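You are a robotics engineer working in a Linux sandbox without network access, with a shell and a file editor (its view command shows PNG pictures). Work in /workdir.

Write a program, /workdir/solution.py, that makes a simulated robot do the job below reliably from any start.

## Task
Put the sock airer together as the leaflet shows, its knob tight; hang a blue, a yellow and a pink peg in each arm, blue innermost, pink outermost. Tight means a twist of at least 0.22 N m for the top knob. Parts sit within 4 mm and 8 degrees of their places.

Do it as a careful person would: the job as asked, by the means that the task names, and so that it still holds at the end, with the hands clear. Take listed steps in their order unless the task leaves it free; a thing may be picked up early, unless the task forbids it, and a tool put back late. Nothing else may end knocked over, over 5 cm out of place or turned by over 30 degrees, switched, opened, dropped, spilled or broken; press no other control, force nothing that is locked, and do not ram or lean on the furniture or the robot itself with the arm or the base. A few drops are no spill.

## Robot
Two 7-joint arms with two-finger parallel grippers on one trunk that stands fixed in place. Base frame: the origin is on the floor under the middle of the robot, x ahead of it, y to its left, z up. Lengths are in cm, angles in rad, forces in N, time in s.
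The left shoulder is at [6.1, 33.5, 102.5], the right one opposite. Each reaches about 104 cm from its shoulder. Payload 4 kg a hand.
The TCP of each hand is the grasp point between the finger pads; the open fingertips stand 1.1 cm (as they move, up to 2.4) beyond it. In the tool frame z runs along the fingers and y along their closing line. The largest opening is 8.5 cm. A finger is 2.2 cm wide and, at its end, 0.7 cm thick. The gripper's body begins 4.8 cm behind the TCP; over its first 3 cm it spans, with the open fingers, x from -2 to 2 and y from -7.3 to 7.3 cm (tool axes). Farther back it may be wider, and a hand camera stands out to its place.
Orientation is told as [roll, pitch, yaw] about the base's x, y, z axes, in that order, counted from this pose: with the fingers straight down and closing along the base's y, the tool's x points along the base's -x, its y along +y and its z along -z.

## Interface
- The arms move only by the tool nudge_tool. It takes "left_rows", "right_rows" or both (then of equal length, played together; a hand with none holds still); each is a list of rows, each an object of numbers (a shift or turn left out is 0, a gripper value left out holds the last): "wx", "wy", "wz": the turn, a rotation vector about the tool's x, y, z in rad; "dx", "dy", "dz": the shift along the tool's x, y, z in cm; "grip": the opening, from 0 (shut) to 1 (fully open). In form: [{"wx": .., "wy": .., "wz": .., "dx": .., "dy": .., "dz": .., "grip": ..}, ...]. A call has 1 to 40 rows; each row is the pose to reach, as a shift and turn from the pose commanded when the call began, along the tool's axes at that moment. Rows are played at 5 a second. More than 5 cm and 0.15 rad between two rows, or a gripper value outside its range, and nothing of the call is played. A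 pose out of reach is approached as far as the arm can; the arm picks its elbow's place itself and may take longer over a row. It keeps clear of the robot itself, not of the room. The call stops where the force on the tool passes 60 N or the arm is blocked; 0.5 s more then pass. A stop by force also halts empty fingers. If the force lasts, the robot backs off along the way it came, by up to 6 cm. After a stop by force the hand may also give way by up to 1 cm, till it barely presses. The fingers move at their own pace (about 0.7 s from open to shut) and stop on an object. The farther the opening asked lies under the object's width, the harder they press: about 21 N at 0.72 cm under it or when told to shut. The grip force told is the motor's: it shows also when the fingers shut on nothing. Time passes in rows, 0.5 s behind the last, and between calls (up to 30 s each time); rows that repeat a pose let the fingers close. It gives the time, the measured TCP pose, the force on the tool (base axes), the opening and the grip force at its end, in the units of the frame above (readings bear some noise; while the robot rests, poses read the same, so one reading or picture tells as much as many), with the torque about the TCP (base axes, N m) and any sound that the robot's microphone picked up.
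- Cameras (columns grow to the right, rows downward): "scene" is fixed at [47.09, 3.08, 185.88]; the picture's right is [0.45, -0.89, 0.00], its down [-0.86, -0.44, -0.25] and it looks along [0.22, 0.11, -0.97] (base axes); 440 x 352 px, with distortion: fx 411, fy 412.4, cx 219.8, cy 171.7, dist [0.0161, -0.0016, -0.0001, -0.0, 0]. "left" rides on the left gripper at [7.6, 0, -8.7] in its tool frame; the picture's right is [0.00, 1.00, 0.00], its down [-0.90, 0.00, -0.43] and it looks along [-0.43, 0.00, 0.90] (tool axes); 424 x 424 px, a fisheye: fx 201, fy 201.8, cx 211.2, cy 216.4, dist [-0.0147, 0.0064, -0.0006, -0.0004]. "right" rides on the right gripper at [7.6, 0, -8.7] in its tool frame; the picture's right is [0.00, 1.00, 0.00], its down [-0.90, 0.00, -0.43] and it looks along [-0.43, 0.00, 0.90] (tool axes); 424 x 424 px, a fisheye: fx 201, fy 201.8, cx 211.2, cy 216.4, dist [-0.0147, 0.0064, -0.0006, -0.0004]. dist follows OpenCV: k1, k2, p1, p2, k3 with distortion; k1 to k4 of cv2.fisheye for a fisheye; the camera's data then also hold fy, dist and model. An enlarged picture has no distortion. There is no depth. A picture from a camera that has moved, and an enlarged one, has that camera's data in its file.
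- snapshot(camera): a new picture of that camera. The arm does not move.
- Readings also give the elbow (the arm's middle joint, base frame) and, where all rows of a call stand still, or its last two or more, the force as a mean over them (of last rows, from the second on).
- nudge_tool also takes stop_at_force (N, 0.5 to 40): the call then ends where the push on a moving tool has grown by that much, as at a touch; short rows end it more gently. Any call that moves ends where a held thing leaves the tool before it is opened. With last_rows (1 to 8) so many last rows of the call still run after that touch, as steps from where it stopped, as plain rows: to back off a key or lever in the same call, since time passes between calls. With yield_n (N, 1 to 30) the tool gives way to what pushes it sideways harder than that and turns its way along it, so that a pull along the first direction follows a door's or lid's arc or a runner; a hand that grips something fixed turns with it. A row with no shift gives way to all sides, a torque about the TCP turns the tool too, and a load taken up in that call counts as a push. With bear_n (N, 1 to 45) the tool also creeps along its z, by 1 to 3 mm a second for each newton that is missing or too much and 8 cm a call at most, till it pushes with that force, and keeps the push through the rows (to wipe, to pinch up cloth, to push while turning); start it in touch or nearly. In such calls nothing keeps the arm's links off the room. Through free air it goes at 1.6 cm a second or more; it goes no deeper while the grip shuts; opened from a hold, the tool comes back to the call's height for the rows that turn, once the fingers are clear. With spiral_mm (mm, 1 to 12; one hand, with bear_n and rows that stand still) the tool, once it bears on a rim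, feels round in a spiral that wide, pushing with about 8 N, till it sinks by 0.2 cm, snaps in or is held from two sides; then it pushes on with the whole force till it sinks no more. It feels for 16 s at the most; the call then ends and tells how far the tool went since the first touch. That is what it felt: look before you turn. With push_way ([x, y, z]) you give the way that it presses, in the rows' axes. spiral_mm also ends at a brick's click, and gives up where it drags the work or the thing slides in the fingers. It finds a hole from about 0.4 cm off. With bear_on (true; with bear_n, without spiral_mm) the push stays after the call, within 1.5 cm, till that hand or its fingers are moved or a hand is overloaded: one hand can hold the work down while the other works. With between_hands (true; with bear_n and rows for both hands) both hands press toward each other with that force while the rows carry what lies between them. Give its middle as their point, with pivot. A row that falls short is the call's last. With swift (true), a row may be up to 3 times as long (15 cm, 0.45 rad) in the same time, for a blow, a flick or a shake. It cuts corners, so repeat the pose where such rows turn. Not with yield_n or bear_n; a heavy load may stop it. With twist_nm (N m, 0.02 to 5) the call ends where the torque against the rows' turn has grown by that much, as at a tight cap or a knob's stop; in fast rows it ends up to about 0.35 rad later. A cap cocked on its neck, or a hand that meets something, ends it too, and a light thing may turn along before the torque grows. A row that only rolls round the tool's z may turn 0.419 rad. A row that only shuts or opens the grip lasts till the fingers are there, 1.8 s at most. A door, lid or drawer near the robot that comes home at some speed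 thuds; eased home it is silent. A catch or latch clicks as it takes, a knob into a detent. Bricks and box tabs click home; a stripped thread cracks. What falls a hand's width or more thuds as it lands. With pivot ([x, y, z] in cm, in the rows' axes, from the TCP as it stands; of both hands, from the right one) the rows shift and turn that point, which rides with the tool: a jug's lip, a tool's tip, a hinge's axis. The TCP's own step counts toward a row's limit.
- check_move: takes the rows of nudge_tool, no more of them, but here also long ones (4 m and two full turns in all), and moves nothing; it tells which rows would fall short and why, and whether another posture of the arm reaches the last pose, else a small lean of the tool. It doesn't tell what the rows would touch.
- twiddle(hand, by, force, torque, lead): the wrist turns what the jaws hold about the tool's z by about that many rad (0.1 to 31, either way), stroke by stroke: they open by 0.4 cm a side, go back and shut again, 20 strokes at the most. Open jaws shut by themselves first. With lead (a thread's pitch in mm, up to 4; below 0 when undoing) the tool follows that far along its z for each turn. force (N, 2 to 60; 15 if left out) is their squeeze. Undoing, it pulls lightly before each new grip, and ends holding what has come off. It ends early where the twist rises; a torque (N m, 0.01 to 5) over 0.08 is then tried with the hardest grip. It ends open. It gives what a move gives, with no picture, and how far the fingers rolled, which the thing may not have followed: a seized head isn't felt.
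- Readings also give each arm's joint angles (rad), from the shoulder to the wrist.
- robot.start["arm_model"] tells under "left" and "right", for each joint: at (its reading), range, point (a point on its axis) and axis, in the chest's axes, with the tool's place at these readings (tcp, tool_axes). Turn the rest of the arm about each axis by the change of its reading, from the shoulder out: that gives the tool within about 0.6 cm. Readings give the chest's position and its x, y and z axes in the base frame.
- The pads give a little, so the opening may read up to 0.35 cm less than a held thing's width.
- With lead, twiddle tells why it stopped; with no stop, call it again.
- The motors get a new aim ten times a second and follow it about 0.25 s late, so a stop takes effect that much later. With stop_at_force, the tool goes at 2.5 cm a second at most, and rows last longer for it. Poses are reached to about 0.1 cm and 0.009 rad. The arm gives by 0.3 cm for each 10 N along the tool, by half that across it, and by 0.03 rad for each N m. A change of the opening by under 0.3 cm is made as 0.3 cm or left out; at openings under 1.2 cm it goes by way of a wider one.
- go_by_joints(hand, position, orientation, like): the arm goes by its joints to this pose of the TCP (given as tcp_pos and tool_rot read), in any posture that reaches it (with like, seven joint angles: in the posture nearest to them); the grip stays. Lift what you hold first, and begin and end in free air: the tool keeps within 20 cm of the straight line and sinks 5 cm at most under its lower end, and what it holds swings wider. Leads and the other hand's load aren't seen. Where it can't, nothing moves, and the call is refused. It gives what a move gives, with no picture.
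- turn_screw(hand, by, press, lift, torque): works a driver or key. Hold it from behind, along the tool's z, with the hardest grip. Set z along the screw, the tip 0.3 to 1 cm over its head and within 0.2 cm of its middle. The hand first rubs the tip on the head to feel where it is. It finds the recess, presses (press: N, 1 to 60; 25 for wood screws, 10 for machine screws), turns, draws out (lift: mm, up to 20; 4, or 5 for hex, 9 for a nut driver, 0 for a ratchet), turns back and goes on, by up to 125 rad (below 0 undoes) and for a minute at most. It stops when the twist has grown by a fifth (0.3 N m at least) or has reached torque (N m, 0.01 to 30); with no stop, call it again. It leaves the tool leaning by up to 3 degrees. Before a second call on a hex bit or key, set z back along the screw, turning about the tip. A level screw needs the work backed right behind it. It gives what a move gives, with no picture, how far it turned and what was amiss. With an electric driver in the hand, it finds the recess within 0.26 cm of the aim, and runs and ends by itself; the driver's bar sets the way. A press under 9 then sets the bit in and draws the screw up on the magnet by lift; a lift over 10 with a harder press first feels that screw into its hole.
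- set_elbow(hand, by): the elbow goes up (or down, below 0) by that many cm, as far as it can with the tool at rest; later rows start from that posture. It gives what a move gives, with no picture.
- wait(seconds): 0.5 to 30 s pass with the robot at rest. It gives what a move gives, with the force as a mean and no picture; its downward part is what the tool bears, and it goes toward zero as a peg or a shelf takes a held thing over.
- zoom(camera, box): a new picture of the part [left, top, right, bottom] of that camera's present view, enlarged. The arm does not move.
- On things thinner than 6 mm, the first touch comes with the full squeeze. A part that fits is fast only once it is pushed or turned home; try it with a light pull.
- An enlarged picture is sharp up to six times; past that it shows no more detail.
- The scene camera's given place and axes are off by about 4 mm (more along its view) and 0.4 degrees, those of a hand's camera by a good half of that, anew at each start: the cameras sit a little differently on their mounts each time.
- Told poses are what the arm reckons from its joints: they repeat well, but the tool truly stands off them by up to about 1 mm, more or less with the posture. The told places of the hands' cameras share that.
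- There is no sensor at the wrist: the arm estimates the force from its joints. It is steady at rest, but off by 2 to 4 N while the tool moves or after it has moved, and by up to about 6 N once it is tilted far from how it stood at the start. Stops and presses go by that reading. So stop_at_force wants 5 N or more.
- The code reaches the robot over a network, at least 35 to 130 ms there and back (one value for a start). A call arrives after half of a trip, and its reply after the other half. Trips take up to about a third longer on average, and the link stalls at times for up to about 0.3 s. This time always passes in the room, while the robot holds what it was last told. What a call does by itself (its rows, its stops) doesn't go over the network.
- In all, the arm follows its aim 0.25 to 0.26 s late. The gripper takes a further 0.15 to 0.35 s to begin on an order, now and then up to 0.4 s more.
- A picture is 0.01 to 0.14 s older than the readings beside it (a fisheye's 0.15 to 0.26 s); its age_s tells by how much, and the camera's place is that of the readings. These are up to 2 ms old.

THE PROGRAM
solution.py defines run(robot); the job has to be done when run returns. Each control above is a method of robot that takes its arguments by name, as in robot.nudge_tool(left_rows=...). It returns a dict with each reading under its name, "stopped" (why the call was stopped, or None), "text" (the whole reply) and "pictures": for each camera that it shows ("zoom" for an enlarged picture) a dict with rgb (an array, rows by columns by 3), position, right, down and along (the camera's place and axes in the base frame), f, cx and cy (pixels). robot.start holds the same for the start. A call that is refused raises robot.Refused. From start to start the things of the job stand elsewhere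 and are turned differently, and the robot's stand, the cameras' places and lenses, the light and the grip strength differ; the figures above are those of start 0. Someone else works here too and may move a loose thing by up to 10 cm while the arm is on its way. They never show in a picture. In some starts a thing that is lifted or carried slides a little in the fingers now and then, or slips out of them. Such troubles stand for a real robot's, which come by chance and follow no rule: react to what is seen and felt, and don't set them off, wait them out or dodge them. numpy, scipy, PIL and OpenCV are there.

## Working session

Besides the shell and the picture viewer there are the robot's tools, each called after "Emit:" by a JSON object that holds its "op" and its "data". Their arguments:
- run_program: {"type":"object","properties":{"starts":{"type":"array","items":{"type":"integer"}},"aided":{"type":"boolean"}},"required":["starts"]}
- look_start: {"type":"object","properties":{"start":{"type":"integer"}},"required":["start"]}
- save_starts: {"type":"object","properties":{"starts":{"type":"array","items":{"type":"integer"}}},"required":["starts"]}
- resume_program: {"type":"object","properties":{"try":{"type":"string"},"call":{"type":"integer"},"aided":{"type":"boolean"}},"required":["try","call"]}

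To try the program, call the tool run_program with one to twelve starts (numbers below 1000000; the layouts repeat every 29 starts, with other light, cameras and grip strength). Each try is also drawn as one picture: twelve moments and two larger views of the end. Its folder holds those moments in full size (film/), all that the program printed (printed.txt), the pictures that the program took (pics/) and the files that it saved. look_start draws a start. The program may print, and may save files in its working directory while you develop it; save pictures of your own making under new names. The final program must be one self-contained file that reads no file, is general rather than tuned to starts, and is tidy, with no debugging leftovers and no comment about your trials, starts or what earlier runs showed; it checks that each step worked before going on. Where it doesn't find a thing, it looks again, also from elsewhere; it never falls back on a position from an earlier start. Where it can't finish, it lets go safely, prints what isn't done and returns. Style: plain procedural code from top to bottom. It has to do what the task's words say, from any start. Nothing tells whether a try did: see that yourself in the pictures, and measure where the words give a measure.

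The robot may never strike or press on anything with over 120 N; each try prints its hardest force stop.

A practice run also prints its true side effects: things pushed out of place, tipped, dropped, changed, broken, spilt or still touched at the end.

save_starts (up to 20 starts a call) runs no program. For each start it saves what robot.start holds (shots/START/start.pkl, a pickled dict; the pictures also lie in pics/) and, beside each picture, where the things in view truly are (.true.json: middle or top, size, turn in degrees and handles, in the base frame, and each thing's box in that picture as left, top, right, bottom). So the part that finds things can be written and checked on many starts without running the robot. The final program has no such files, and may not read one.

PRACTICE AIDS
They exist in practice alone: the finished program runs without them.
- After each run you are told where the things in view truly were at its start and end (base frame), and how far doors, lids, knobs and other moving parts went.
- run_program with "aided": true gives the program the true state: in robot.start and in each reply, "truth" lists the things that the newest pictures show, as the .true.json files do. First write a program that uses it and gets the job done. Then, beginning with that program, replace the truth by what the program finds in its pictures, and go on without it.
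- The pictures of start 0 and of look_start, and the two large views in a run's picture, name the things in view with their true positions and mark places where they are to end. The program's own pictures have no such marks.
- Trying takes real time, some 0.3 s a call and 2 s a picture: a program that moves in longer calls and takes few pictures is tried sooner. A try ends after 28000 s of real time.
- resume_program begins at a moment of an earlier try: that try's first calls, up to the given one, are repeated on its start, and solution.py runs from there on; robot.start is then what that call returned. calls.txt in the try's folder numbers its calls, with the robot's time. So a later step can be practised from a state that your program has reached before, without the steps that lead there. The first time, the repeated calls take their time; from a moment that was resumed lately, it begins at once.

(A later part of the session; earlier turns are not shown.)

```bash
cd /workdir && cat src/60_move.py && sed -n 46,64p src/40_survey.py
```

```text
# ---------------------------------------------------------------- moving about

HEIGHTS = (0, 82, 88, 94, 100, 106, 112)


def body_of(hand):
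    """A gripper and its load as boxes in the tool's frame."""
    load = state["load"][hand]
    carried = placed(load["hold"], SHAPES[load["part"]["kind"]]["solids"]) if load else NO_BOXES
    return np.r_[hand_solids(reading(hand, "opening")), carried]


def cheapest_path(hand, paths, onward=0):
    """Of several paths, that which is short, easy on the arm, clear of everything and safe for a load, and its cost.

    onward tells for how many poses the tool will go on as high and as near the table's edge as it ends.
    """
    other = OTHER[hand]
    body, solids = body_of(hand), np.r_[obstacles(), limbs(other)[:2], placed(tool(other), body_of(other))]

    def costs(path):
        room = gaps(placed(path, body), solids, 2.5).reshape(len(path), -1).min(1)
        risk = 0.3 * exposure(path) + 0.001 * (path[:, 2, 3] - TABLE) if state["load"][hand] else 0
        return 0.02 + 0.1 * (2.5 - room) ** 3 + 10 * (room < 0) + 0.02 * np.minimum(strain(hand, path), 100) + risk

    path, each = min(((path, costs(np.array(path))) for path in paths),
                     key=lambda pair: pair[1].sum() + onward * pair[1][-1])
    return path, each.sum()


def ways_out(hand, start, height, afar):
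    """Paths that back off along the tool and rise to a height; a load that goes afar may first go aside, and sink."""
    offsets = [-back * start[:3, 2] for back in (0, 7, 14)]
    if afar:
        asides = (0, 20, -20) if start[2, 3] > height + 3 > TABLE else (0,)
        offsets += [bench_frame()[:3, :3] @ (aside, inward, 1.5) for aside in asides for inward in (5, 9, 14)]
    paths = []
    for offset in offsets:
        bend = drawn_in(hand, shifted(start, offset))
        top = drawn_in(hand, shifted(bend, Z * max(height - bend[2, 3], -30 * (length(offset) > 20))))
        paths.append([start] + steps(start, bend, 1) + steps(bend, top, 1))
    return paths


def route(hand, goal, heights):
    """The three legs, out, across and in, of the best way to a pose."""
    start, best, least = state["aim"][hand], None, np.inf
    afar = bool(state["load"][hand]) and apart(start, goal)[0] > 15
    for height in heights:
        (up, first), (down, last) = (cheapest_path(hand, ways_out(hand, end, height, afar), 30 * afar)
                                     for end in (start, goal))
        if first + last < least:
            across, middle = cheapest_path(hand, [sweep(hand, up[-1], down[-1], way) for way in (False, True)])
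            if first + middle + last < least:
                best, least = (up, across, down[::-1]), first + middle + last
    return best


def travel_by_joints(hand, goal):
    """Rises, swings over and comes down again; tells whether that worked."""
    up, _, down = route(hand, goal, HEIGHTS[-1:])
    follow(hand, thinned(up))
    across = tool(hand)[2, 3] > 100 and swing_over(hand, down[0])
    if not across and tool(hand)[2, 3] > 100 and swing_over(hand, shifted(rest_pose(hand, 45 * DEG), 6 * Z)):
        across = swing_over(hand, down[0])
    return across and follow(hand, down[:1] + thinned(down))


def travel_by_rows(hand, goal):
    up, across, down = route(hand, goal, HEIGHTS)
    rows = sum((thinned(leg) + leg[-1:] for leg in (up, across, down) if len(leg) > 3 or leg is across), [])
    within_reach = np.isfinite(strain(hand, np.array(across)))
    return within_reach[within_reach[:15].argmax():].all() and follow(hand, rows)


def travel(hand, goal):
    """Takes the tool to a pose; an arm that is contorted, or can't follow the way there, goes by its joints."""
    ways = (travel_by_joints, travel_by_rows) if is_contorted(hand) else (travel_by_rows, travel_by_joints)
    if not any(way(hand, goal) for way in ways):
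        raise Setback(f"the {hand} hand did not get where it was sent")
    slide(hand, goal)


def settle(hand, goal):
    """Goes a short way to a pose, and corrects the aim until the readings agree with it."""
    slide(hand, goal, 1.2)
    for _ in range(2):
        distance, angle = apart(goal, tool(hand))
        if distance > 0.03 or angle > 0.004:
            follow(hand, [state["aim"][hand] @ inverse(tool(hand)) @ goal] * 3)


def withdraw(hand, distance, step=1.1):
    """Takes a hand slowly up, or back along the tool, whichever keeps it clearer of the things round it."""
    start = state["aim"][hand]
    ends = [drawn_in(hand, shifted(start, distance * unit(share * Z - (1 - share) * start[:3, 2])))
            for share in (0, 0.5, 1)]
    glide(hand, cheapest_path(hand, [steps(start, end, step) for end in ends])[0])


def park(hand, outward=85 * DEG):
    if apart(rest_pose(hand, outward), tool(hand))[0] > 2:
        travel(hand, rest_pose(hand, outward))


# ---------------------------------------------------------------- looking closely

ON_MOUNT = (0.3, 0.3, 0.3, 0.005, 0.005, 0.005)
IN_FINGERS = (0.2, 0.04, 0.2, 0.005, 0.1, 0.005)
SLIPPED = (0.8, 0.04, 0.8, 0.01, 0.1, 0.01)
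OFFERED = (0.4, 0.3, 0.4, 0.05, 0.1, 0.05)
ROLLED = (0.1, 0.1, 0.1, 0.1, 0.01, 0.003)
BUILT = (0.5, 0.5, 0.06, 0.015, 0.015, 0.08)
IN_SEAT = (0.08, 0.08, 0.5, 0.02, 0.02, 0.08)


def close_up(hand, thing, wider=0.0):
    """A view by the hand's camera that just holds a thing, or is wider by an angle."""
    eye, solids = camera_pose(hand)[:3, 3], solids_of([thing])
    rays = unit(corners(grown(solids, 1.0)).reshape(-1, 3) - eye)
    outermost = rays[(rays @ rays.mean(0)).argmin()]
    centre = unit(outermost + rays[(rays @ outermost).argmin()])
    angle = max(0.9 * np.arccos((rays @ centre).min()), 3.8 / length(corners(solids) - eye).min())
    return look(hand, eye + centre, np.tan(min(angle + wider, 0.75)))


def overlook(hand, point, leeway=0.0):
    """Surveys the table round a point with a hand's camera."""
    park(OTHER[hand])
    travel(hand, viewpoint(hand, point - 9 * turn(Z * heading_of(hand, point)) @ X))
    grip(hand, FULL_OPENING)
    survey(look(hand, point, 25, 16), leeway)


def align_by_fingers(hand, point):
    """Finds how the hand's camera sits on its mount, from the open fingers; gives the share of them that it saw."""
    park(OTHER[hand])
    grip(hand, FULL_OPENING)
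    travel(hand, viewpoint(hand, point))
    balance(look(hand, point, 25, 8), 1.0)
    view = look(hand, apply(tool(hand), -Z), 6.3, 31.7)
    return align(view, SHAPES["fingers"], tool(hand), 1.0, ON_MOUNT, np.arange(-1.2, 1.3, 0.3))


def measure_loose(hand, part):
    if not find_again(part, close_up(hand, part)) and not find_again(part, close_up(hand, part, 0.2), True):
        part["status"] = "missing"
        raise Setback(f"the {part['name']} is not where it was")


def note_hold(part, match):
    if match.share > SEEN:
        holder = holder_of(part)
        part["pose"], state["load"][holder]["hold"] = match.pose, inverse(tool(holder)) @ match.pose


def measure_load(hand, part, may_swing=True):
    """Finds with a hand's camera how a part sits in the fingers; the more it has slid, the clearer that must be."""
    holder, model, before = holder_of(part), SHAPES[part["kind"]], part["pose"]
    pads = tool(holder) @ pose((fingertip(state["load"][holder]["width"]) - 0.7) * Z)
    view = screened(close_up(hand, part), part)
    slack, layers = IN_FINGERS if hand == holder else OFFERED, layers_for(part, view)
    match = rated(model, fit(model, before, view, before, slack, pads, (6, 4, 2.5, 2)), view, layers)
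    moved = locate(model, [before], view, layers, 0.7, slack, pads)
    if moved.share > match.share + 0.035 and moved.evidence > match.evidence + 0.3:
        match = moved
    if may_swing and match.share < CLEARLY_SEEN:
        view = screened(close_up(hand, part, 0.2), part)
        guesses = [turned_about(pads, Y * swing, before) for swing in np.linspace(-1.5, 1.5, 31)]
        swung = locate(model, guesses, view, tinted(view, part["colour"], 0.06), 2.0, SLIPPED, pads)
        old, new = (rated(model, one.pose, view, layers_for(part, view)) for one in (match, swung))
        if new.share > max(old.share, match.share) + 0.12 and new.evidence > old.evidence + 1:
            match = new
    note_hold(part, match)


def measure_tenon(hand, arm):
    """The pads leave an arm rolled as it lay; its tenon, where the camera sees it, tells by how much."""
    root = arm["pose"] @ pose(TENON * X)
    if apply(inverse(root), camera_pose(hand)[:3, 3])[0] < -2.5:
        view = screened(look(hand, apply(root, -0.5 * Z), 5.0), arm)
        view.update(rgb=view["rgb"][100:300, 100:300].copy(), centre=view["centre"] - 100)
        guesses = [turned_about(root, X * roll, arm["pose"]) for roll in (0, -0.07, 0.07)]
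        match = locate(SHAPES["arm"], guesses, view, tinted(view, "mint", 0.1), 0.2, ROLLED, root)
        if apart(match.pose, arm["pose"])[1] < 0.16:
            note_hold(arm, match)


def not_found(part):
    """A fitted part that isn't seen is a setback, and the third time in a row it counts as gone."""
    part["misses"] += 1
    if part["misses"] > 2:
        lose(part)
    raise Setback(f"the {part['name']} is not where it was put")


def host_shape(seat):
    """The shape that tells where a seat is, and the things that it is made of."""
    host = seat["host"]["part"]
    return (SHAPES["hub on post"], [host, host["host"]]) if host["kind"] == "hub" else (SHAPES[host["kind"]], [host])


def measure_host(hand, seat):
    """Measures the part that has the seat."""
    model, pieces = host_shape(seat)
    host, slender = pieces[0], pieces[0]["kind"] == "post"
    if slender:
        measure_host(hand, seat["host"])
    yaw = np.arctan2(host["pose"][1, 0], host["pose"][0, 0])
    guess = pose([*host["pose"][:2, 3], seat["host"]["height"]], turn(Z * yaw))
    view = screened(close_up(hand, host), *pieces)
    match = locate(model, [guess], view, layers_for(host, view), 0.2 if slender else 1.0, BUILT, guess)
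    if match.share < SEEN:
        not_found(host)
    host["misses"] = 0
    relocate(host, match.pose)


def height_in_seat(hand, part, seat):
    """How far a part that has been let go stands above its place; infinite where it isn't seen there."""
    measure_host(hand, seat["host"] if part["kind"] == "hub" else seat)
    kind, home = part["kind"], seat_pose(seat)
    view = screened(close_up(hand, part), part)
    yaws = np.arange(0, 60, 15) * DEG if kind == "knob" else [0]
    guesses = [home @ pose(rise * Z) @ spin(yaw) for rise in np.arange(0, ENTRY[kind], 0.5) for yaw in yaws]
    match = locate(SHAPES[kind], guesses, view, layers_for(part, view), 0.4, IN_SEAT, home)
    return max(apply(inverse(home), match.pose[:3, 3])[2], 0) if match.share > SEEN else np.inf




def present_but(*subjects):
    return [thing for thing in things("loose", "fitted", "held") if thing not in subjects]


def screened(view, *subjects):
    """The view, knowing of all that may hide the subjects in it."""
    robot = [placed(tool(hand), finger_screens(reading(hand, "opening"))) if hand == view["camera"] else limbs(hand)
             for hand in HANDS]
    view["blockers"] = np.concatenate([TABLE_TOP, solids_of(present_but(*subjects), "core")] + robot)
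    return view


def blank_view(eye, blockers):
    """A view without a picture, wide enough for anything, to tell what an eye would see."""
    return {"pose": eye, "f": 1.0, "centre": np.full(2, 50.0), "rgb": np.zeros((100, 100)), "blockers": blockers}
```

```bash
cd /workdir && cat src/70_act.py
```

```text
# ---------------------------------------------------------------- taking and passing parts

def holder_of(part):
    return next(hand for hand, load in state["load"].items() if load and load["part"] is part)


def squared(kind, hold, way, width):
    """How a part lies in the tool's frame once the pads have pressed it flat and to the middle."""
    closing = hold[1, :3]
    face = np.sign(closing) * (np.abs(closing) == np.abs(closing).max())
    if (kind == "knob" and width > 3) or (kind == "arm" and width > 2):
        face = unit(closing * ((1, 1, 0) if kind == "knob" else (0, 1, 1)))
    hold = turned_about(pose((fingertip(width) - 0.7) * Z), turn_onto(hold[:3, :3] @ face, Y), hold)
    return shifted(hold, -apply(hold @ way, (fingertip(width) - 0.7) * Z)[1] * Y)


def inspect(hand, part):
    measure_load(hand, part)
    if part["kind"] == "arm":
        measure_tenon(hand, part)


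def let_go(hand, room=FINGER_ROOM, distance=4.0):
    state["load"][hand] = None
    grip(hand, reading(hand, "opening") + room)
    state["aim"][hand] = tool(hand)
    withdraw(hand, distance)


def close_on(hand, part, grasp, measure):
    """From just before a grasp, goes in, makes sure that the part is still there, and shuts the fingers."""
    table = state["grasps"][part["kind"]]
    way, width = table["poses"][grasp], table["widths"][grasp]
    state["tried"].append(part["pose"] @ way)
    try:
        settle(hand, part["pose"] @ way @ pose(-3.5 * Z))
        press(hand, state["aim"][hand] @ pose(3.5 * Z), 8)
        measure(hand, part)
        distance, angle = apart(part["pose"] @ way, tool(hand))
        if distance > 0.6 or angle > 0.25:
            raise Setback(f"the {hand} hand did not get round the {part['name']}")
        grip(hand, 0)
        if abs(reading(hand, "opening") - width + 0.1) > 0.45:
            grip(hand, max(width, reading(hand, "opening")) + FINGER_ROOM)
            raise Setback(f"the {hand} hand did not get hold of the {part['name']}")
    except Setback:
        withdraw(hand, 6)
        raise
    state["tried"].pop()
    hold = squared(part["kind"], inverse(tool(hand)) @ part["pose"], way, width)
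    state["load"][hand] = {"part": part, "width": width, "hold": hold}
    part.update(status="held", pose=tool(hand) @ hold)


def take(part, where):
    """Takes hold of a loose part by a grasp from which it can be brought to that pose, and tells by which hand."""
    kind, table = part["kind"], state["grasps"][part["kind"]]
    for _ in range(3):
        planned, way = part["pose"], best_way(part, where, table, picking_costs(part))
        if not np.isfinite(way["cost"]):
            overlook(min(HANDS, key=lambda one: length(planned[:3, 3] - SHOULDER[one])), planned[:3, 3])
            raise Setback(f"no hand can take the {part['name']}")
        hand, grasp = way["hand"], way["grasp"]
        park(OTHER[hand])
        state["tried"].append(planned @ table["poses"][grasp])
        travel(hand, drawn_in(hand, state["tried"][-1] @ HOVER))
        grip(hand, table["openings"][grasp])
        measure_loose(hand, part)
        state["tried"].pop()
        distance, angle = apart(planned, part["pose"])
        if distance < 0.4 and angle < 0.1:
            break
    close_on(hand, part, grasp, measure_loose)
    return hand


def pick_up(part, where):
    hand = take(part, where)
    if part["kind"] in HOLDERS and part["pose"][2, 2] > 0.9:
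        slide(hand, drawn_in(hand, shifted(state["aim"][hand], 2.8 * Z)), 0.4)
    else:
        withdraw(hand, 2.2, 0.4)
    inspect(hand, part)


def present_grasp(part):
    """The grasp by which a part is held, as a table of one."""
    load = state["load"][holder_of(part)]
    return grasp_table(part["kind"], [(inverse(load["hold"]), load["width"], load["width"] + FINGER_ROOM, 0.0)])


def hand_over(part, way):
    giver = holder_of(part)
    taker, table = OTHER[giver], state["grasps"][part["kind"]]
    state["tried"].append(way["meeting"] @ table["poses"][way["taken"]])
    travel(giver, way["meeting"] @ inverse(state["load"][giver]["hold"]))
    measure_load(giver, part)
    grip(taker, table["openings"][way["taken"]])
    travel(taker, part["pose"] @ table["poses"][way["taken"]] @ HOVER)
    measure_load(taker, part)
    state["tried"].pop()
    close_on(taker, part, way["taken"], measure_load)
    let_go(giver, distance=7.0)
    park(giver)
    inspect(taker, part)


def put_down(part):
    """Lowers a held part onto a free spot of a board, as flat as may be, and lets it go."""
    hand, solids = holder_of(part), obstacles(part)
    body, middle = body_of(hand), state["load"][hand]["hold"] @ pose(SHAPES[part["kind"]]["middle"])
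    turns = [facing(0 * Z, heading * DEG, lean * DEG) @ spin(roll * DEG)
             for heading in range(0, 360, 30) for lean in (0, 25, 50) for roll in range(0, 360 if lean else 1, 90)]
    turns = np.array([shifted(one, Z * (BOARD - corners(placed(one, body))[..., 2].min())) for one in turns])
    poses = np.concatenate([shifted(turns, apply(board["pose"], (x, y, 0)) * (1, 1, 0))
                            for board in state["things"][:2] for x in range(-9, 10, 3) for y in range(9, 25, 3)])
    costs = strain(hand, poses) + (poses @ middle)[:, 2, 3] + poses[:, 2, 2]
    likely = np.argsort(costs)[:1500]
    upright = solids[corners(solids)[..., 2].max(1) > BOARD + 0.1]
    room = gaps(placed(poses[likely], body), upright, 4.0).reshape(len(likely), -1).min(1)
    best = poses[likely[np.argmin(costs[likely] + 0.6 * (4 - room) ** 2)]]
    park(OTHER[hand])
    travel(hand, shifted(best, 3 * Z))
    press(hand, shifted(best, -1.2 * Z), 6, 0.2)
    lose(part)
    let_go(hand, 3.0)


# ---------------------------------------------------------------- fitting parts

TOUCH = 7
# For each part: the push that takes it home, the hardest push that the airer stands there, the height above
# home under which it stays in by itself, and the point of it that ends where it first met its host.
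PUSH = {"post": 14, "hub": 24, "arm": 12, "blue peg": 17, "yellow peg": 17, "pink peg": 14}
HARDEST = {"post": 30, "hub": 38, "arm": 24, "blue peg": 38, "yellow peg": 38, "pink peg": 20}
SECURE = {"post": 1.2, "hub": 1.3, "arm": 0.9, "knob": 1.08, "peg": 3.5}
MOUTH = {"post": 3 * Z, "hub": 0.5 * Z, "arm": TENON * X - 0.4 * Z, "knob": 1.4 * Z, "peg": -1.4 * Z}
# Where the fingertips may press on each kind of part, and how far apart.
CROWNS = {"post": (17.9 * Z, 0.0), "hub": (1.1 * Z, 3.0), "arm": (TENON * X + 0.4 * Z, 0.0), "peg": (0 * Z, 0.0)}
HOME = 0.28
SAG = {"blue peg": 0.1, "yellow peg": 0.17, "pink peg": 0.24}  # of the airer, under a hand that barely presses
TIGHT = 0.3


def place_foot(seat, foot):
    """Slides the foot, which is too heavy for a stretched arm to lift, to where both hands reach the airer well."""
    site = building_site(foot)
    site = min((site @ spin(k * np.pi / 2) for k in range(4)), key=lambda one: apart(one, foot["pose"])[1])
    distance, angle = apart(site, foot["pose"])
    if distance > 1 or angle > 0.1:
        hand = take(foot, site)
        start, goal = state["aim"][hand], site @ inverse(state["load"][hand]["hold"])
        eased = [shifted(one, 0.6 * Z) for one in [start] * 3 + steps(start, goal, 1.0)]
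        follow(hand, eased + steps(eased[-1], goal, 0.25) + [goal])
        foot.update(pose=pose([*foot["pose"][:2, 3], TABLE], levelled("foot", foot["pose"])[:3, :3]), status="loose")
        let_go(hand)
        measure_loose(hand, foot)
    foot["status"] = "fitted"
    seat.update(part=foot, done=True)


def vantage(hand, part, seat, over):
    """Of some tool poses near this one, that from which the camera sees most round the seat's mouth."""
    model, pieces = host_shape(seat)
    mouth = apply(seat_pose(seat), MOUTH[part["kind"]])
    others, solids = solids_of(present_but(part, *pieces), "core"), obstacles()

    def merit(offset):
        where = shifted(over, offset)
        eye = where @ state["mount"][hand]
        glance = turn_onto(Z, unit(apply(inverse(eye), mouth)))
        screens = placed(where, np.r_[finger_screens(reading(hand, "opening")), body_of(hand)[14:]])
        view = blank_view(eye @ pose(rotation=turn(glance)), np.r_[others, grown(screens, 0.15)])
        points, *_, lengths = visible_edges(model, pieces[0]["pose"], view)
        shown = np.log(lengths @ np.exp(-(length(apply(pieces[0]["pose"], points) - mouth) / 5) ** 2) + 0.01)
        room = clearance(placed(where, body_of(hand)), solids, 1.0)
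        trouble = 0.1 * length(offset) + 0.1 * strain(hand, where) + exposure(where) + failures(where)
        return shown + 2 * room - trouble - 5 * max(length(glance) - 0.7, 0)

    offsets = [rise * Z + radius * turn(Z * k * np.pi / 6) @ X
               for rise in (0, 2.5) for radius in (0, 2.5, 5, 7.5, 10) for k in range(12 if radius else 1)]
    return shifted(over, max(offsets, key=merit))


def height_held(part, seat):
    """How far a held part is above its place."""
    mouth = MOUTH[part["kind"]]
    return apply(part["pose"], mouth)[2] - apply(seat_pose(seat), mouth)[2] + SAG.get(part["name"], 0)


def askew(part, seat):
    """Whether a part leans too much to be in its seat; a peg's lean can't be told once its shank is hidden."""
    return part["kind"] != "peg" and part["pose"][:3, 2] @ seat_pose(seat)[:3, 2] < np.cos(8 * DEG)


def push(part, seat, force, farthest=np.inf):
    """Pushes a held part down toward its place, and looks whether it has shifted in the fingers."""
    hand, depth = holder_of(part), min(max(height_held(part, seat), 0) + 0.3 + GIVE * force, farthest)
    press(hand, shifted(state["aim"][hand], -depth * Z), force, max(depth / 38, 0.2))
    measure_load(hand, part, may_swing=part["kind"] != "peg")


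def work_in(part, seat):
    """Pushes a part home that has found its way in; where it sticks, rocks it and keeps each lean that helps."""
    hand, force = holder_of(part), PUSH[part["name"]]
    mouth, began = seat_pose(seat) @ pose(MOUTH[part["kind"]]), tool(hand)[:3, 3]
    push(part, seat, force)
    for count, lean in enumerate(angle * axis for angle in (0.035, 0.07) for axis in (Y, X, -X, -Y)):
        before = height_held(part, seat)
        if not HOME < before < ENTRY[part["kind"]] - 0.3 or askew(part, seat):
            return
        drift = (tool(hand)[:3, 3] - began) * (1, 1, 0)
        aim = shifted(state["aim"][hand], -unit(drift) * max(length(drift) - 0.8, 0))
        follow(hand, [turned_about(mouth, lean, aim)] * 2)
        push(part, seat, force + count / 12 * (HARDEST[part["name"]] - force))
        if height_held(part, seat) > max(before - 0.2, HOME):
            follow(hand, [turned_about(mouth, -lean, state["aim"][hand])] * 2)


def comes_free(part, seat):
    """Lifts a held part a little and tells whether its host stays behind; if not, sets both down again."""
    hand, (model, pieces) = holder_of(part), host_shape(seat)
    slide(hand, shifted(state["aim"][hand], 1.4 * Z), 0.4)
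    view = screened(close_up(hand, pieces[0]), *pieces)
    layers = layers_for(pieces[0], view)
    stayed, lifted = (locate(model, [shifted(pieces[0]["pose"], z * Z)], view, layers, 0.2, BUILT) for z in (0, 1.2))
    free = lifted.share < max(stayed.share + 0.05, SEEN)
    if not free:
        push(part, seat, PUSH[part["name"]])
    return free


def push_in(part, seat, position, misses):
    """Brings a held part over its seat and pushes it in; after misses it aims a little aside."""
    hand, kind = holder_of(part), part["kind"]

    def tool_at(height):
        return shifted(like_poses(kind, seat_pose(seat))[position], height * Z) @ inverse(state["load"][hand]["hold"])

    state["tried"].append(vantage(hand, part, seat, tool_at(ENTRY[kind] + 1.3)))
    travel(hand, state["tried"][-1])
    measure_host(hand, seat)
    state["tried"].pop()
    (inspect if misses else measure_load)(hand, part)
    if apart(tool_at(0), tool(hand))[1] > 0.25:
        return False
    if apart(tool_at(ENTRY[kind] + 1.3), tool(hand))[0] > 3:
        travel(hand, tool_at(ENTRY[kind] + 1.3))
        measure_load(hand, part)
    aside = 0.08 * np.sqrt(misses) * turn(2.4 * misses * Z) @ X
    settle(hand, shifted(tool_at(ENTRY[kind] + 0.5), aside))
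    over = state["aim"][hand]
    # An arm that lands on the rim swings between the pads before the push is felt, so it goes only a short way.
    push(part, seat, TOUCH, 1.25 if kind == "arm" else np.inf)
    if -0.7 < height_held(part, seat) < ENTRY[kind] - (0.12 if kind == "peg" else 0.33) and not askew(part, seat):
        if kind != "knob" and height_held(part, seat) > 0.15:
            work_in(part, seat)
        if (height_held(part, seat) < SECURE[kind] and not askew(part, seat)) or not comes_free(part, seat):
            return True
    slide(hand, shifted(over, 0.9 * Z), 0.4)
    return False


def fit_held(part, seat):
    """Gets a held part into its seat, passing it from hand to hand if need be."""
    misses = 0
    for _ in range(9):
        hand = holder_of(part)
        so_far = np.array([[0 if one == hand else np.inf] for one in HANDS])
        way = best_way(part, seat_pose(seat), present_grasp(part), so_far)
        if way["meeting"] is not None:
            hand_over(part, way)
        elif way["position"] is None:
            break
        elif push_in(part, seat, way["position"], misses):
            part.update(status="fitted", host=seat["host"]["part"])
            seat["part"] = part
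            let_go(hand)
            return hand
        else:
            misses += 1
    put_down(part)
    raise Setback(f"the {part['name']} has to be taken anew")


def tamp(part, seat):
    """Presses on a part with the fingertips, and tells by touch how far it stands above its place."""
    kind = part["kind"]
    crown, opening = CROWNS[kind]
    ways = [fan(crown, turn(Z * angle * DEG) @ X, -Z, opening, [0.0], 30, room=0) for angle in range(0, 180, 30)]
    table = grasp_table(kind, sum(ways, []))
    base = table["seating"] + failures(seat_pose(seat) @ table["poses"])
    costs = stance_costs(table, seat_pose(seat), obstacles(part), base, 5)
    side, best = np.unravel_index(costs.argmin(), costs.shape)
    hand, way = HANDS[side], table["poses"][best]
    park(OTHER[hand])
    state["tried"].append(seat_pose(seat) @ way)
    travel(hand, drawn_in(hand, shifted(state["tried"][-1], (SECURE[kind] + 2.5) * Z)))
    grip(hand, 6.0)
    measure_host(hand, seat)
    state["tried"].pop()
    grip(hand, opening)
    home = seat_pose(seat) @ way
    settle(hand, shifted(home, (SECURE[kind] + 1) * Z))
    over = state["aim"][hand]
    for force in (PUSH[part["name"]], HARDEST[part["name"]]):
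        press(hand, shifted(home, -(0.3 + GIVE * force) * Z), force, 0.25)
        rise = tool(hand)[2, 3] - home[2, 3] + SAG.get(part["name"], 0)
        slide(hand, over, 1.0)
        if rise <= HOME:
            break
    return rise


def check_home(hand, part, seat):
    """Makes sure that a part sits all the way down; hand is that which has just let it go, if any."""
    if hand and height_held(part, seat) < HOME and height_in_seat(hand, part, seat) < 0.45:
        return
    rise = tamp(part, seat)
    if rise < -0.7:
        lose(part)
    if not -0.7 <= rise <= HOME:
        raise Setback(f"the {part['name']} is not in its place")


def on_knob(hand, knob):
    """The upright tool pose that holds the knob's flanks, with the wrist wound back."""
    point = knob["pose"][:3, 3] + Z * (0.4 + fingertip(4.05))
    return facing(point, heading_of(hand, point)) @ spin(-1.8)


def roll(hand, angle, count, **options):
    """Rolls the tool; tells whether the twist rose to that of a tight knob."""
    rows = [{"wz": angle * (k + 1) / count} for k in range(count)]
    stopped = call("nudge_tool", **{f"{hand}_rows": rows}, twist_nm=TIGHT, **options)["stopped"]
    return "torque" in (stopped or "")


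def tighten(knob, seat):
    """Screws the knob down until a slow turn meets the twist wanted."""
    hand = min(HANDS, key=lambda one: strain(one, shifted(on_knob(one, knob), 2 * Z)))
    park(OTHER[hand])
    for _ in range(8):
        grip(hand, 6.0)
        travel(hand, drawn_in(hand, shifted(on_knob(hand, knob), 3.5 * Z)))
        rise = height_in_seat(hand, knob, seat)
        if np.isinf(rise):
            not_found(knob)
        knob["pose"] = seat_pose(seat) @ pose(rise * Z)
        settle(hand, shifted(on_knob(hand, knob), 2 * Z))
        settle(hand, on_knob(hand, knob))
        grip(hand, 0)
        if rise > 0.55:
            roll(hand, 3.6, 24, bear_n=8)
        resisted = "twist" in (call("twiddle", hand=hand, by=31, lead=1.25, torque=TIGHT)["stopped"] or "")
        if resisted:
            grip(hand, 0)
        tight = resisted and roll(hand, 0.6, 30)
        let_go(hand)
        slide(hand, state["aim"][hand] @ spin(-0.6 * SIDE[hand] * reading(hand, "joint angles")[6]))
        if tight and height_in_seat(hand, knob, seat) < HOME:
            return
    raise Setback("the knob is not tight")


def do_step(seats):
    """Fills one of several like seats, and checks it."""
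    name = seats[0]["name"]
    parts = things("held") or [thing for thing in things("loose") if thing["name"] == name]
    hand, seat = None, next((seat for seat in seats if seat["part"]), None)
    if not seat and not parts:
        raise Setback(f"no {name} is to be seen")
    if name == "foot":
        return place_foot(seats[0], parts[0])
    if not seat:
        part = parts[0]
        if part["status"] == "loose":
            part, part["seat"] = next_pair(parts, seats)
            pick_up(part, seat_pose(part["seat"]))
        seat = part["seat"]
        hand = fit_held(part, seat)
    if name == "knob":
        tighten(seat["part"], seat)
    else:
        check_home(hand, seat["part"], seat)
    seat["part"]["pose"], seat["done"] = seat_pose(seat), True


# ---------------------------------------------------------------- the job

LEEWAYS = (0.0, 0.06, -0.05)


def look_around(name, attempt):
    """Takes the hands out of the way and surveys the table; a missing part is also sought from nearby."""
    leeway = LEEWAYS[(attempt - 1) % len(LEEWAYS)]
    for hand in HANDS:
        if state["load"][hand]:
            travel(hand, viewpoint(hand, apply(bench_frame(), (-28 * SIDE[hand], 10, 0))))
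        else:
            park(hand, (85 - 25 * (attempt % 2 == 0)) * DEG)
    survey(look("scene", table_middle(), 70, 14), leeway)
    for hand, x, y in itertools.product(HANDS, (28, 8), (8, 26)):
        if missing(name) and not things("held"):
            overlook(hand, apply(bench_frame(), (-x * SIDE[hand], y, 0)), leeway)


def get_ready():
    """Finds all things and makes the three cameras agree."""
    list_things()
    for hand in HANDS:
        if not swing_over(hand, rest_pose(hand)):
            glide(hand, thinned(sweep(hand, state["aim"][hand], rest_pose(hand))))
    scene = look("scene", table_middle(), 70, 14)
    balance(scene, 0.4)
    for leeway in (0, -0.04, 0.04, -0.08, 0.08, -0.12):
        seek(missing("board"), scene, leeway)
        if not missing("board"):
            break
    else:
        raise Setback("the boards with the parts are not to be seen")
    survey(scene)
    state["leaflet"] = find_leaflet(scene)
    boards = sorted(things("loose", kind="board"), key=lambda board: (inverse(bench_frame()) @ board["pose"])[0, 3])
    for hand, board in zip(HANDS, boards):
        for spot, enough in (((0, 14, 0), CLEARLY_SEEN), ((0, 24, 0), CLEARLY_SEEN), ((12, 20, 0), SEEN)):
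            if align_by_fingers(hand, apply(board["pose"], spot)) > enough:
                break
        else:
            raise Setback(f"the {hand} camera does not show its fingers")
        overlook(hand, apply(board["pose"], (0, 12, 0)))
    model = joined([(SHAPES["board"], board["pose"]) for board in boards])
    align(scene, model, np.eye(4), 2.0, (0.6, 0.6, 1.0, 0.01, 0.01, 0.01))
    for post in things("loose", kind="post"):
        if post["standing"]:
            add_thing("stand", "brown", post["pose"], "fixed")
    if not things("missing"):
        state["first view"] = {**scene, "things": [dict(thing) for thing in things("loose")]}


def undone():
    return [seat for seat in state["seats"] if not seat["done"]]


def build():
    """Fills the seats in their order, looking again after each setback."""
    in_a_row, in_all = 0, 0
    while undone() and in_a_row < 12 and in_all < 50:
        name = undone()[0]["name"]
        try:
            for part in things("held"):
                if part["name"] != name or in_a_row % 3 == 0:
                    put_down(part)
            if in_a_row:
                look_around(name, in_a_row)
            do_step([seat for seat in undone() if seat["name"] == name])
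            in_a_row = 0
        except Setback as trouble:
            print(f"Trying again: {trouble}.")
            in_a_row, in_all = in_a_row + 1, in_all + 1


def clear_away():
    """Lays down what is still held, and takes the hands away from the airer."""
    for part in things("held"):
        put_down(part)
    for hand in HANDS:
        park(hand)


def succeeds(stage):
    for _ in range(3):
        try:
            stage()
            return True
        except Setback as trouble:
            print(f"Trying again: {trouble}.")
    return False


def run(robot):
    wake(robot)
    state["grasps"] = {kind: grasp_table(kind, grasp_list(kind)) for kind in SYMMETRY}
    state["seats"] = list_seats()
    if succeeds(get_ready):
        build()
        succeeds(clear_away)
    left_over = [seat["name"] for seat in undone()]
    print("Not done: " + ", ".join(left_over) if left_over else "The sock airer is complete.")
```

```bash
cd /workdir && ls runs/ && ls -la runs/036_start126 | head -30 && cat dev/b2.py && cat dev/hooks.py
```

```text
032_start115
032_start116
032_start117
032_start118
032_start121
032_start122
032_start123
032_start126
032_start127
032_start128
032_start130
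032_start4
036_start126
036_start202
036_start210
036_start216
036_start218
036_start235
036_start237
036_start251
total 40824
drwxr-xr-x  2 agent agent     4096 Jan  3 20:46 .
drwxr-xr-x 22 agent agent     4096 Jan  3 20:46 ..
-rw-r--r--  1 agent agent     1287 Jan  1  1970 calls.txt
-rw-r--r--  1 agent agent  1351428 Jan  1  1970 film.png
-rw-r--r--  1 agent agent     1496 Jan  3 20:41 log.txt
-rw-r--r--  1 agent agent 24084984 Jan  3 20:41 looks.pkl
-rw-r--r--  1 agent agent       10 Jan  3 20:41 printed.txt
-rw-r--r--  1 agent agent   342135 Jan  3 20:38 s1.jpg
-rw-r--r--  1 agent agent 11548717 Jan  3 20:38 s1.pkl
-rw-r--r--  1 agent agent    78737 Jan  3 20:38 s2.jpg
-rw-r--r--  1 agent agent  1945468 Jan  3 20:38 s2.pkl
-rw-r--r--  1 agent agent    75392 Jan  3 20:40 s3.jpg
-rw-r--r--  1 agent agent  1946114 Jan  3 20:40 s3.pkl
-rw-r--r--  1 agent agent   114168 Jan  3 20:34 solution.py
-rw-r--r--  1 agent agent   278175 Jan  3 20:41 z.pkl
from lib import *
import glob
ims=[]
for d in sorted(glob.glob('/workdir/runs/036*')):
    z=pickle.load(open(d+'/looks.pkl','rb')); L=z['looks']; s=pickle.loads(L[-1]['state'])
    print(d[18:],[s['gains'][c].round(2) for c in ('scene',)+HANDS])
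    for l in L:
        if len(l['zooms'])>1: print('   ',l['args'][0],' '.join('%.0f/%.0f'%(p['rgb'].mean(),100*(p['rgb'].max(-1)>=253).mean()) for p in l['zooms'][:14]))
    if d.endswith('126'):
        B=[l for l in L if len(l['zooms'])>1]
        ims=[cv2.resize(p['rgb'],(330,330)) for p in [B[0]['zooms'][k] for k in (0,12,13,14,19)]+B[2]['zooms']]
mont(ims,'/workdir/pics/a.png',5,1)


# ======================= development hooks
import pickle as _pk, time as _tm, traceback as _tb, base64 as _b64, zlib as _zl
np.set_printoptions(precision=2, suppress=True, linewidth=250)
_D = {'calls': 0, 'truth': [], 'n': 0, 'views': [], 't0': _tm.time(), 'states': [], 'match': None}
_logf = open('log.txt', 'w')
def _log(*a):
    _logf.write('%4d %6.0f ' % (_D['calls'], state.get('reading', {}).get('clock', 0)) + ' '.join(str(x) for x in a) + '\n'); _logf.flush()
def _wrap(name):
    def deco(f):
        g = globals()[name]
        globals()[name] = lambda *a, **k: f(g, *a, **k)
    return deco
_print = print
def print(*a):
    _log('PRINT', *a); _print(*a)
@_wrap('call')
def _(g, name, **k):
    try: r = g(name, **k)
    except Exception as e:
        _D['calls'] += 1; _log('REFUSED', name, e); raise
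    _D['calls'] += 1
    if name == 'zoom': _D.setdefault('zooms', []).append(r['pictures']['zoom'])
    if name == 'zoom' and r.get('truth'): _D['truth'] = r['truth']
    h = k.get('hand') or ('left' if 'left_rows' in k else 'right')
    if r.get('stopped') or r.get('heard') or name in ('twiddle', 'go_by_joints') or 'twist_nm' in k:
        _log('  !', name, h, r.get('stopped'), r.get('heard'), r.get('fingers rolled', ''), r.get(h + '_tcp_pos'), 'F', r.get(h + '_force'), 'M', r.get(h + '_wrist_torque'))
    return r
_CEN = {'arm': (0, 0, -1), 'peg': (0, 0, -3), 'post': (0, 0, 8.95), 'foot': (0, 0, 2.6)}
def _err(t, W=None):
    W = t['pose'] if W is None else W
    m = apply(W, _CEN.get(t['kind'], (0, 0, 0))); tilt = np.arccos(np.clip(W[2, 2], -1, 1)) / DEG; yaw = np.arctan2(W[1, 0], W[0, 0]) / DEG
    s = '%s#%d %s y%.1f t%.1f' % (t['name'], t['number'], m, yaw, tilt)
    c = [u for u in _D['truth'] if t['kind'] in u['name'] and (t['kind'] != 'peg' or t['colour'] in u['name'])]
    if c:
        u = min(c, key=lambda u: length(u['centre'] - m))
        if length(u['centre'] - m) < 3: s += ' ERR %s y%.0f t%.0f' % (m - u['centre'], (yaw - u['yaw'] + 45) % 90 - 45, tilt - u['tilt'])
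    return s
@_wrap('locate')
def _(g, model, guesses, view, *a, **k):
    m = g(model, guesses, view, *a, **k); _D['match'] = model, m, view, guesses, a[1:]; return m
def _overlay(view, items):
    im = (255 * (np.clip(view['rgb'], 0, 255) / 255.) ** .8).astype('u1')
    for model, W in items:
        for u in visible_edges(model, W, view)[1]: cv2.circle(im, tuple(np.round(u * 16).astype(int).tolist()), 12, (255, 0, 0), -1, cv2.LINE_AA, 4)
    return im
def _keep(tag, t):
    if not _D['match']: return
    model, m, view, guesses, args = _D['match']; _D['match'] = None; _D['n'] += 1
    _log('  v%d' % _D['n'], tag, view['camera'], 'q%.2f e%.1f' % (m.share, m.evidence), _err(t, t['pose'] if tag == 'loose' else m.pose))
    _D['views'].append({'n': _D['n'], 'tag': tag, 'kind': t['kind'], 'colour': t['colour'], 'model': next((k for k, v in SHAPES.items() if v is model), None), 'match': tuple(m), 'guesses': guesses, 'args': args, 'truth': _D['truth'],
        'tool': tool(view['camera']), 'view': {**{k: v for k, v in view.items() if k not in ('rgb', 'chroma')}, 'jpg': cv2.imencode('.jpg', np.clip(view['rgb'] * .9, 0, 255).astype('u1'), [1, 97, cv2.IMWRITE_JPEG_SAMPLING_FACTOR, cv2.IMWRITE_JPEG_SAMPLING_FACTOR_444])[1]}})
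def _measured(name, tag, pick):
    @_wrap(name)
    def _(g, *a):
        t = pick(*a)
        try: r = g(*a)
        finally: _keep(tag, t)
        if tag == 'seated': _log('  rise %.2f' % r)
        return r
_measured('measure_loose', 'loose', lambda h, p: p)
_measured('measure_host', 'host', lambda h, s: s['host']['part'])
_measured('height_in_seat', 'seated', lambda h, p, s: p)
@_wrap('measure_load')
def _(g, h, p, *aa, **k):
    L = state['load'][holder_of(p)]; a = L['hold']; r = g(h, p, *aa, **k); _keep('load', p)
    d = pose(-1.5 * Z) @ L['hold'] @ inverse(a) @ pose(1.5 * Z); _log('     moved in hand', d[:3, 3], turn_vector(d[:3, :3]) / DEG, 'op', reading(h, 'opening')); return r
@_wrap('measure_tenon')
def _(g, h, p):
    a = p['pose']; _D['match'] = None; g(h, p)
    if _D['match']: _keep('tenon', p); _log('     rolled by %.1f' % (turn_vector((inverse(a) @ p['pose'])[:3, :3])[0] / DEG))
@_wrap('align')
def _(g, view, *a):
    r = g(view, *a); c = state['correction'][view['camera']]; _log('  ALIGN', view['camera'], '%.2f' % r, c[:3, 3], turn_vector(c[:3, :3]) / DEG); return r
@_wrap('look')
def _(g, *a):
    _D['zooms'] = []; v = g(*a)
    if _MAXSTEPS < 10: _D.setdefault('looks', []).append({'args': a, 'zooms': _D['zooms'], 'state': _frozen(), 'truth': _D['truth']})
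    return v
@_wrap('tamp')
def _(g, *a):
    r = g(*a); _log('  TAMP %.2f' % r); return r
@_wrap('survey')
def _(g, view, *a):
    t = _tm.process_time(); r = g(view, *a); _D['n'] += 1
    _log('survey s%d' % _D['n'], view['camera'], 'cpu %.0f' % (_tm.process_time() - t), 'missing', [t['name'] for t in things('missing')])
    im = _overlay(dict(view, blockers=NO_BOXES), [(SHAPES[t['kind']], t['pose']) for t in things('loose', 'fitted')])
    cv2.imwrite('s%d.jpg' % _D['n'], im[..., ::-1], [1, 85])
    if things('missing'): _pk.dump(({**view, 'chroma': None, 'rgb': np.clip(view['rgb'], 0, 255).astype('u1')}, _frozen()), open('s%d.pkl' % _D['n'], 'wb'))
    return r
@_wrap('best_way')
def _(g, p, where, table, before):
    w = g(p, where, table, before); G = table['poses'][w['grasp']]
    _log('way', p['name'], w['hand'], 'cost %.1f' % w['cost'], 'HANDOVER' * (w['meeting'] is not None), 'g%d' % w['grasp'], 'at', G[:3, 3], 'z', G[:3, 2], 'y', G[:3, 1], 'hold %.1f' % table['holding'][w['grasp']]); return w
@_wrap('route')
def _(g, h, goal, heights):
    t = _tm.process_time(); r = g(h, goal, heights); path = sum(r, []); o = OTHER[h]
    room = gaps(placed(path, body_of(h)), np.r_[obstacles(), limbs(o)[:2], placed(tool(o), body_of(o))], 2.5).reshape(len(path), -1).min(1)
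    if room.min() < min(1.2, room[0] - .1, room[-1] - .1) or room.min() < 0 or len(heights) == 1 or not np.isfinite(strain(h, np.array(path)).max()):
        _log('  route', h, 'n', [len(x) for x in r], 'room %.1f (%.1f %.1f)' % (room.min(), room[0], room[-1]), 'strain', [round(float(strain(h, np.array(x)).max()), 1) for x in r], 'cpu %.1f' % (_tm.process_time() - t))
    return r
@_wrap('follow')
def _(g, h, path, **k):
    r = g(h, path, **k)
    if not r and not k: _log('  SHORT', h, path[-1][:3, 3], tool(h)[:3, 3], 'angle %.2f' % apart(path[-1], tool(h))[1], reading(h, 'joint angles'), np.array(posture(h, tool(h))), state['reading']['text'][:200].replace('\n', ' '))
    return r
@_wrap('press')
def _(g, h, goal, *a):
    r = g(h, goal, *a); L = state['load'][h]
    if L or not r: _log('  press', r, 'left', tool(h)[:3, 3] - goal[:3, 3], 'F', reading(h, 'force'), 'off seat %s' % (L['part']['pose'][:3, 3] - seat_pose(L['part']['seat'])[:3, 3]) if L and L['part'].get('seat') and L['part']['seat']['host']['part'] else '')
    return r
@_wrap('is_contorted')
def _(g, h):
    r = g(h)
    if r: _log('  CONTORTED', h, reading(h, 'joint angles'), plain_joints(h, tool(h)))
    return r
_rng = np.random.default_rng()
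class _Dropped(Exception): pass
@_wrap('do_step')
def _(g, seats):
    try: g(seats)
    except _Dropped: pass
@_wrap('build')
def _(g):
    g()
    while _DROP and undone() and 'peg' in undone()[0]['name']:
        name = undone()[0]['name']; print('GIVEUP', name)
        for s in undone():
            if s['name'] == name: s['done'] = True
        for t in missing(name): t['status'] = 'gone'
        g()
@_wrap('push_in')
def _(g, p, seat, position, misses):
    if p['kind'] != 'peg' and _rng.random() > .3: p['dropped'] = True
    if p['kind'] in _DROP and not p.get('dropped') and not misses:
        p['dropped'] = True; h = holder_of(p)
        goal = shifted(like_poses(p['kind'], seat_pose(seat))[position], (ENTRY[p['kind']] + 1.3) * Z + _rng.normal(size=3) * (1.5, 1.5, 0)) @ inverse(state['load'][h]['hold'])
        path = sum(route(h, goal, HEIGHTS), []); ok = [i for i in range(1, len(path)) if exposure(path[i]) < .2]
        if ok and not is_contorted(h):
            i = ok[min(int(_rng.uniform(0, 1.25) * len(ok)), len(ok) - 1)]
            a, b = thinned(path[:i + 1]), thinned(path[i:] + path[-1:])[:3]
            follow(h, a[:-12]); a = a[-12:]; rows = rows_for(h, a + b + b[-1:] * 2); rows[h + '_rows'][max(len(a) - 2, 0)]['grip'] = min(float(reading(h, 'opening') + 1) / 8.5, 1)
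            call('nudge_tool', **rows); state['aim'][h] = tool(h); _log('DROP', p['name'], 'bench', apply(inverse(bench_frame()), path[i][:3, 3]))
            state['load'][h] = None; lose(p); look_around(p['name'], 1); raise _Dropped()
    return g(p, seat, position, misses)
def _frozen():
    return _pk.dumps({k: v for k, v in state.items() if k not in ('robot', 'grasps', 'lens', 'first view')})
@_wrap('do_step')
def _(g, seats):
    _log('STEP', len(_D['states']), seats[0]['name'], len(seats), 'real %.0f cpu %.0f' % (_tm.time() - _D['t0'], _tm.process_time()))
    _D['states'].append((_D['calls'], _frozen()))
    if len(_D['states']) > _MAXSTEPS: raise KeyboardInterrupt
    return g(seats)
@_wrap('get_ready')
def _(g, *a):
    if not _RESUME:
        g(*a)
        if 'first view' in state: v = state['first view']; _pk.dump({**v, 'chroma': None, 'rgb': np.clip(v['rgb'], 0, 255).astype('u1')}, open('first.pkl', 'wb'))
        return
    r = state['reading']; state.update(_pk.loads(_zl.decompress(_b64.b64decode(_RESUME)))); call('wait', seconds=.5)
@_wrap('wake')
def _(g, robot):
    if _RESUME and 'left_tcp_pos' not in robot.start: robot.start.update({k: v for k, v in robot.wait(seconds=.5).items() if k != 'pictures'})
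    g(robot)
@_wrap('run')
def _(g, robot):
    try: g(robot)
    except KeyboardInterrupt: print('cut short')
    except Exception: print(_tb.format_exc()[-400:])
    _log('END real %.0f cpu %.0f' % (_tm.time() - _D['t0'], _tm.process_time()))
    if 'looks' in _D: _pk.dump({'looks': _D['looks'], 'lens': state['lens']}, open('looks.pkl', 'wb'))
    _pk.dump({'views': _D['views'], 'states': _D['states']}, open('z.pkl', 'wb'))
```

```bash
cd /workdir && cat dev/b1.py dev/build.py; ls dev; ls shots | wc -l
```

```text
from lib import *
import glob,os
R=[]
for d in glob.glob('/workdir/shots/*'):
    if not os.path.exists(d+'/start.pkl'): continue
    s=pickle.load(open(d+'/start.pkl','rb')); p=s['pictures']['scene']['rgb'].astype('f4')
    # table wood: warm pixels
    c=chroma(p); wood=(c[...,1]<-0.15)&(c[...,0]<0.02)&(p[...,1]>90); w=p[wood]; w=w[w[:,1]>=np.median(w[:,1])]
    m=np.median(w,0); R.append((m[0],int(d.split('/')[-1]),m,(w[:,0]>=253).mean(),np.median(chroma(w),0)[:2],p.mean(),s))
R.sort(key=lambda r:-r[0])
for r in R[:14]+R[-4:]: print(r[1],r[2],'clip %.2f'%r[3],r[4].round(2),'mean %.0f'%r[5])
print(np.percentile([r[0] for r in R],[10,25,50,75,90]))
mont([r[6]['pictures']['scene']['rgb'] for r in R[:6]+R[-2:]],'/workdir/pics/a.png',4,1)
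"""build.py final | dev [maxsteps] [run step]"""
import os,sys,glob,pickle,zlib,base64
src=''.join(open(f).read() for f in sorted(glob.glob('/workdir/src/[0-9]*.py')))
if sys.argv[1]=='dev':
    res=''
    if len(sys.argv)>3:
        c,s=pickle.load(open(f'/workdir/runs/{sys.argv[3]}/z.pkl','rb'))['states'][int(sys.argv[4])]; print('call',c); res=base64.b64encode(zlib.compress(s)).decode()
    src+=open('/workdir/dev/hooks.py').read()+f'_MAXSTEPS={sys.argv[2] if len(sys.argv)>2 else 60}\n_RESUME={res!r}\n_DROP={os.environ.get("DROP","")!r}\n'
compile(src,'s','exec'); open('/workdir/solution.py','w').write(src)
b1.py
b2.py
b3.py
build.py
c1.py
c2.py
c3.py
c4.py
c5.py
cal.py
cal2.py
col.py
dimlib.py
dims.py
dims2.py
dims3.py
dr.py
e1.py
ed.py
fing_run.py
g1.py
gu.py
hooks.py
j.py
j2.py
kin_test.py
knobs.pkl
lg
lib.py
mc.py
meas.py
mont.py
pl.py
ps.py
q1.py
sc.py
st.py
sv.py
t1.py
t10.py
t11.py
t12.py
t13.py
t14.py
t15.py
t16.py
t2.py
t3.py
t4.py
t5.py
t6.py
t7.py
t8.py
t9.py
tab.py
v.py
x1.py
x2.py
x3.py
x4.py
x5.py
x6.py
x7.py
x8.py
x9.py
x_base.py
zshow.py
100
```

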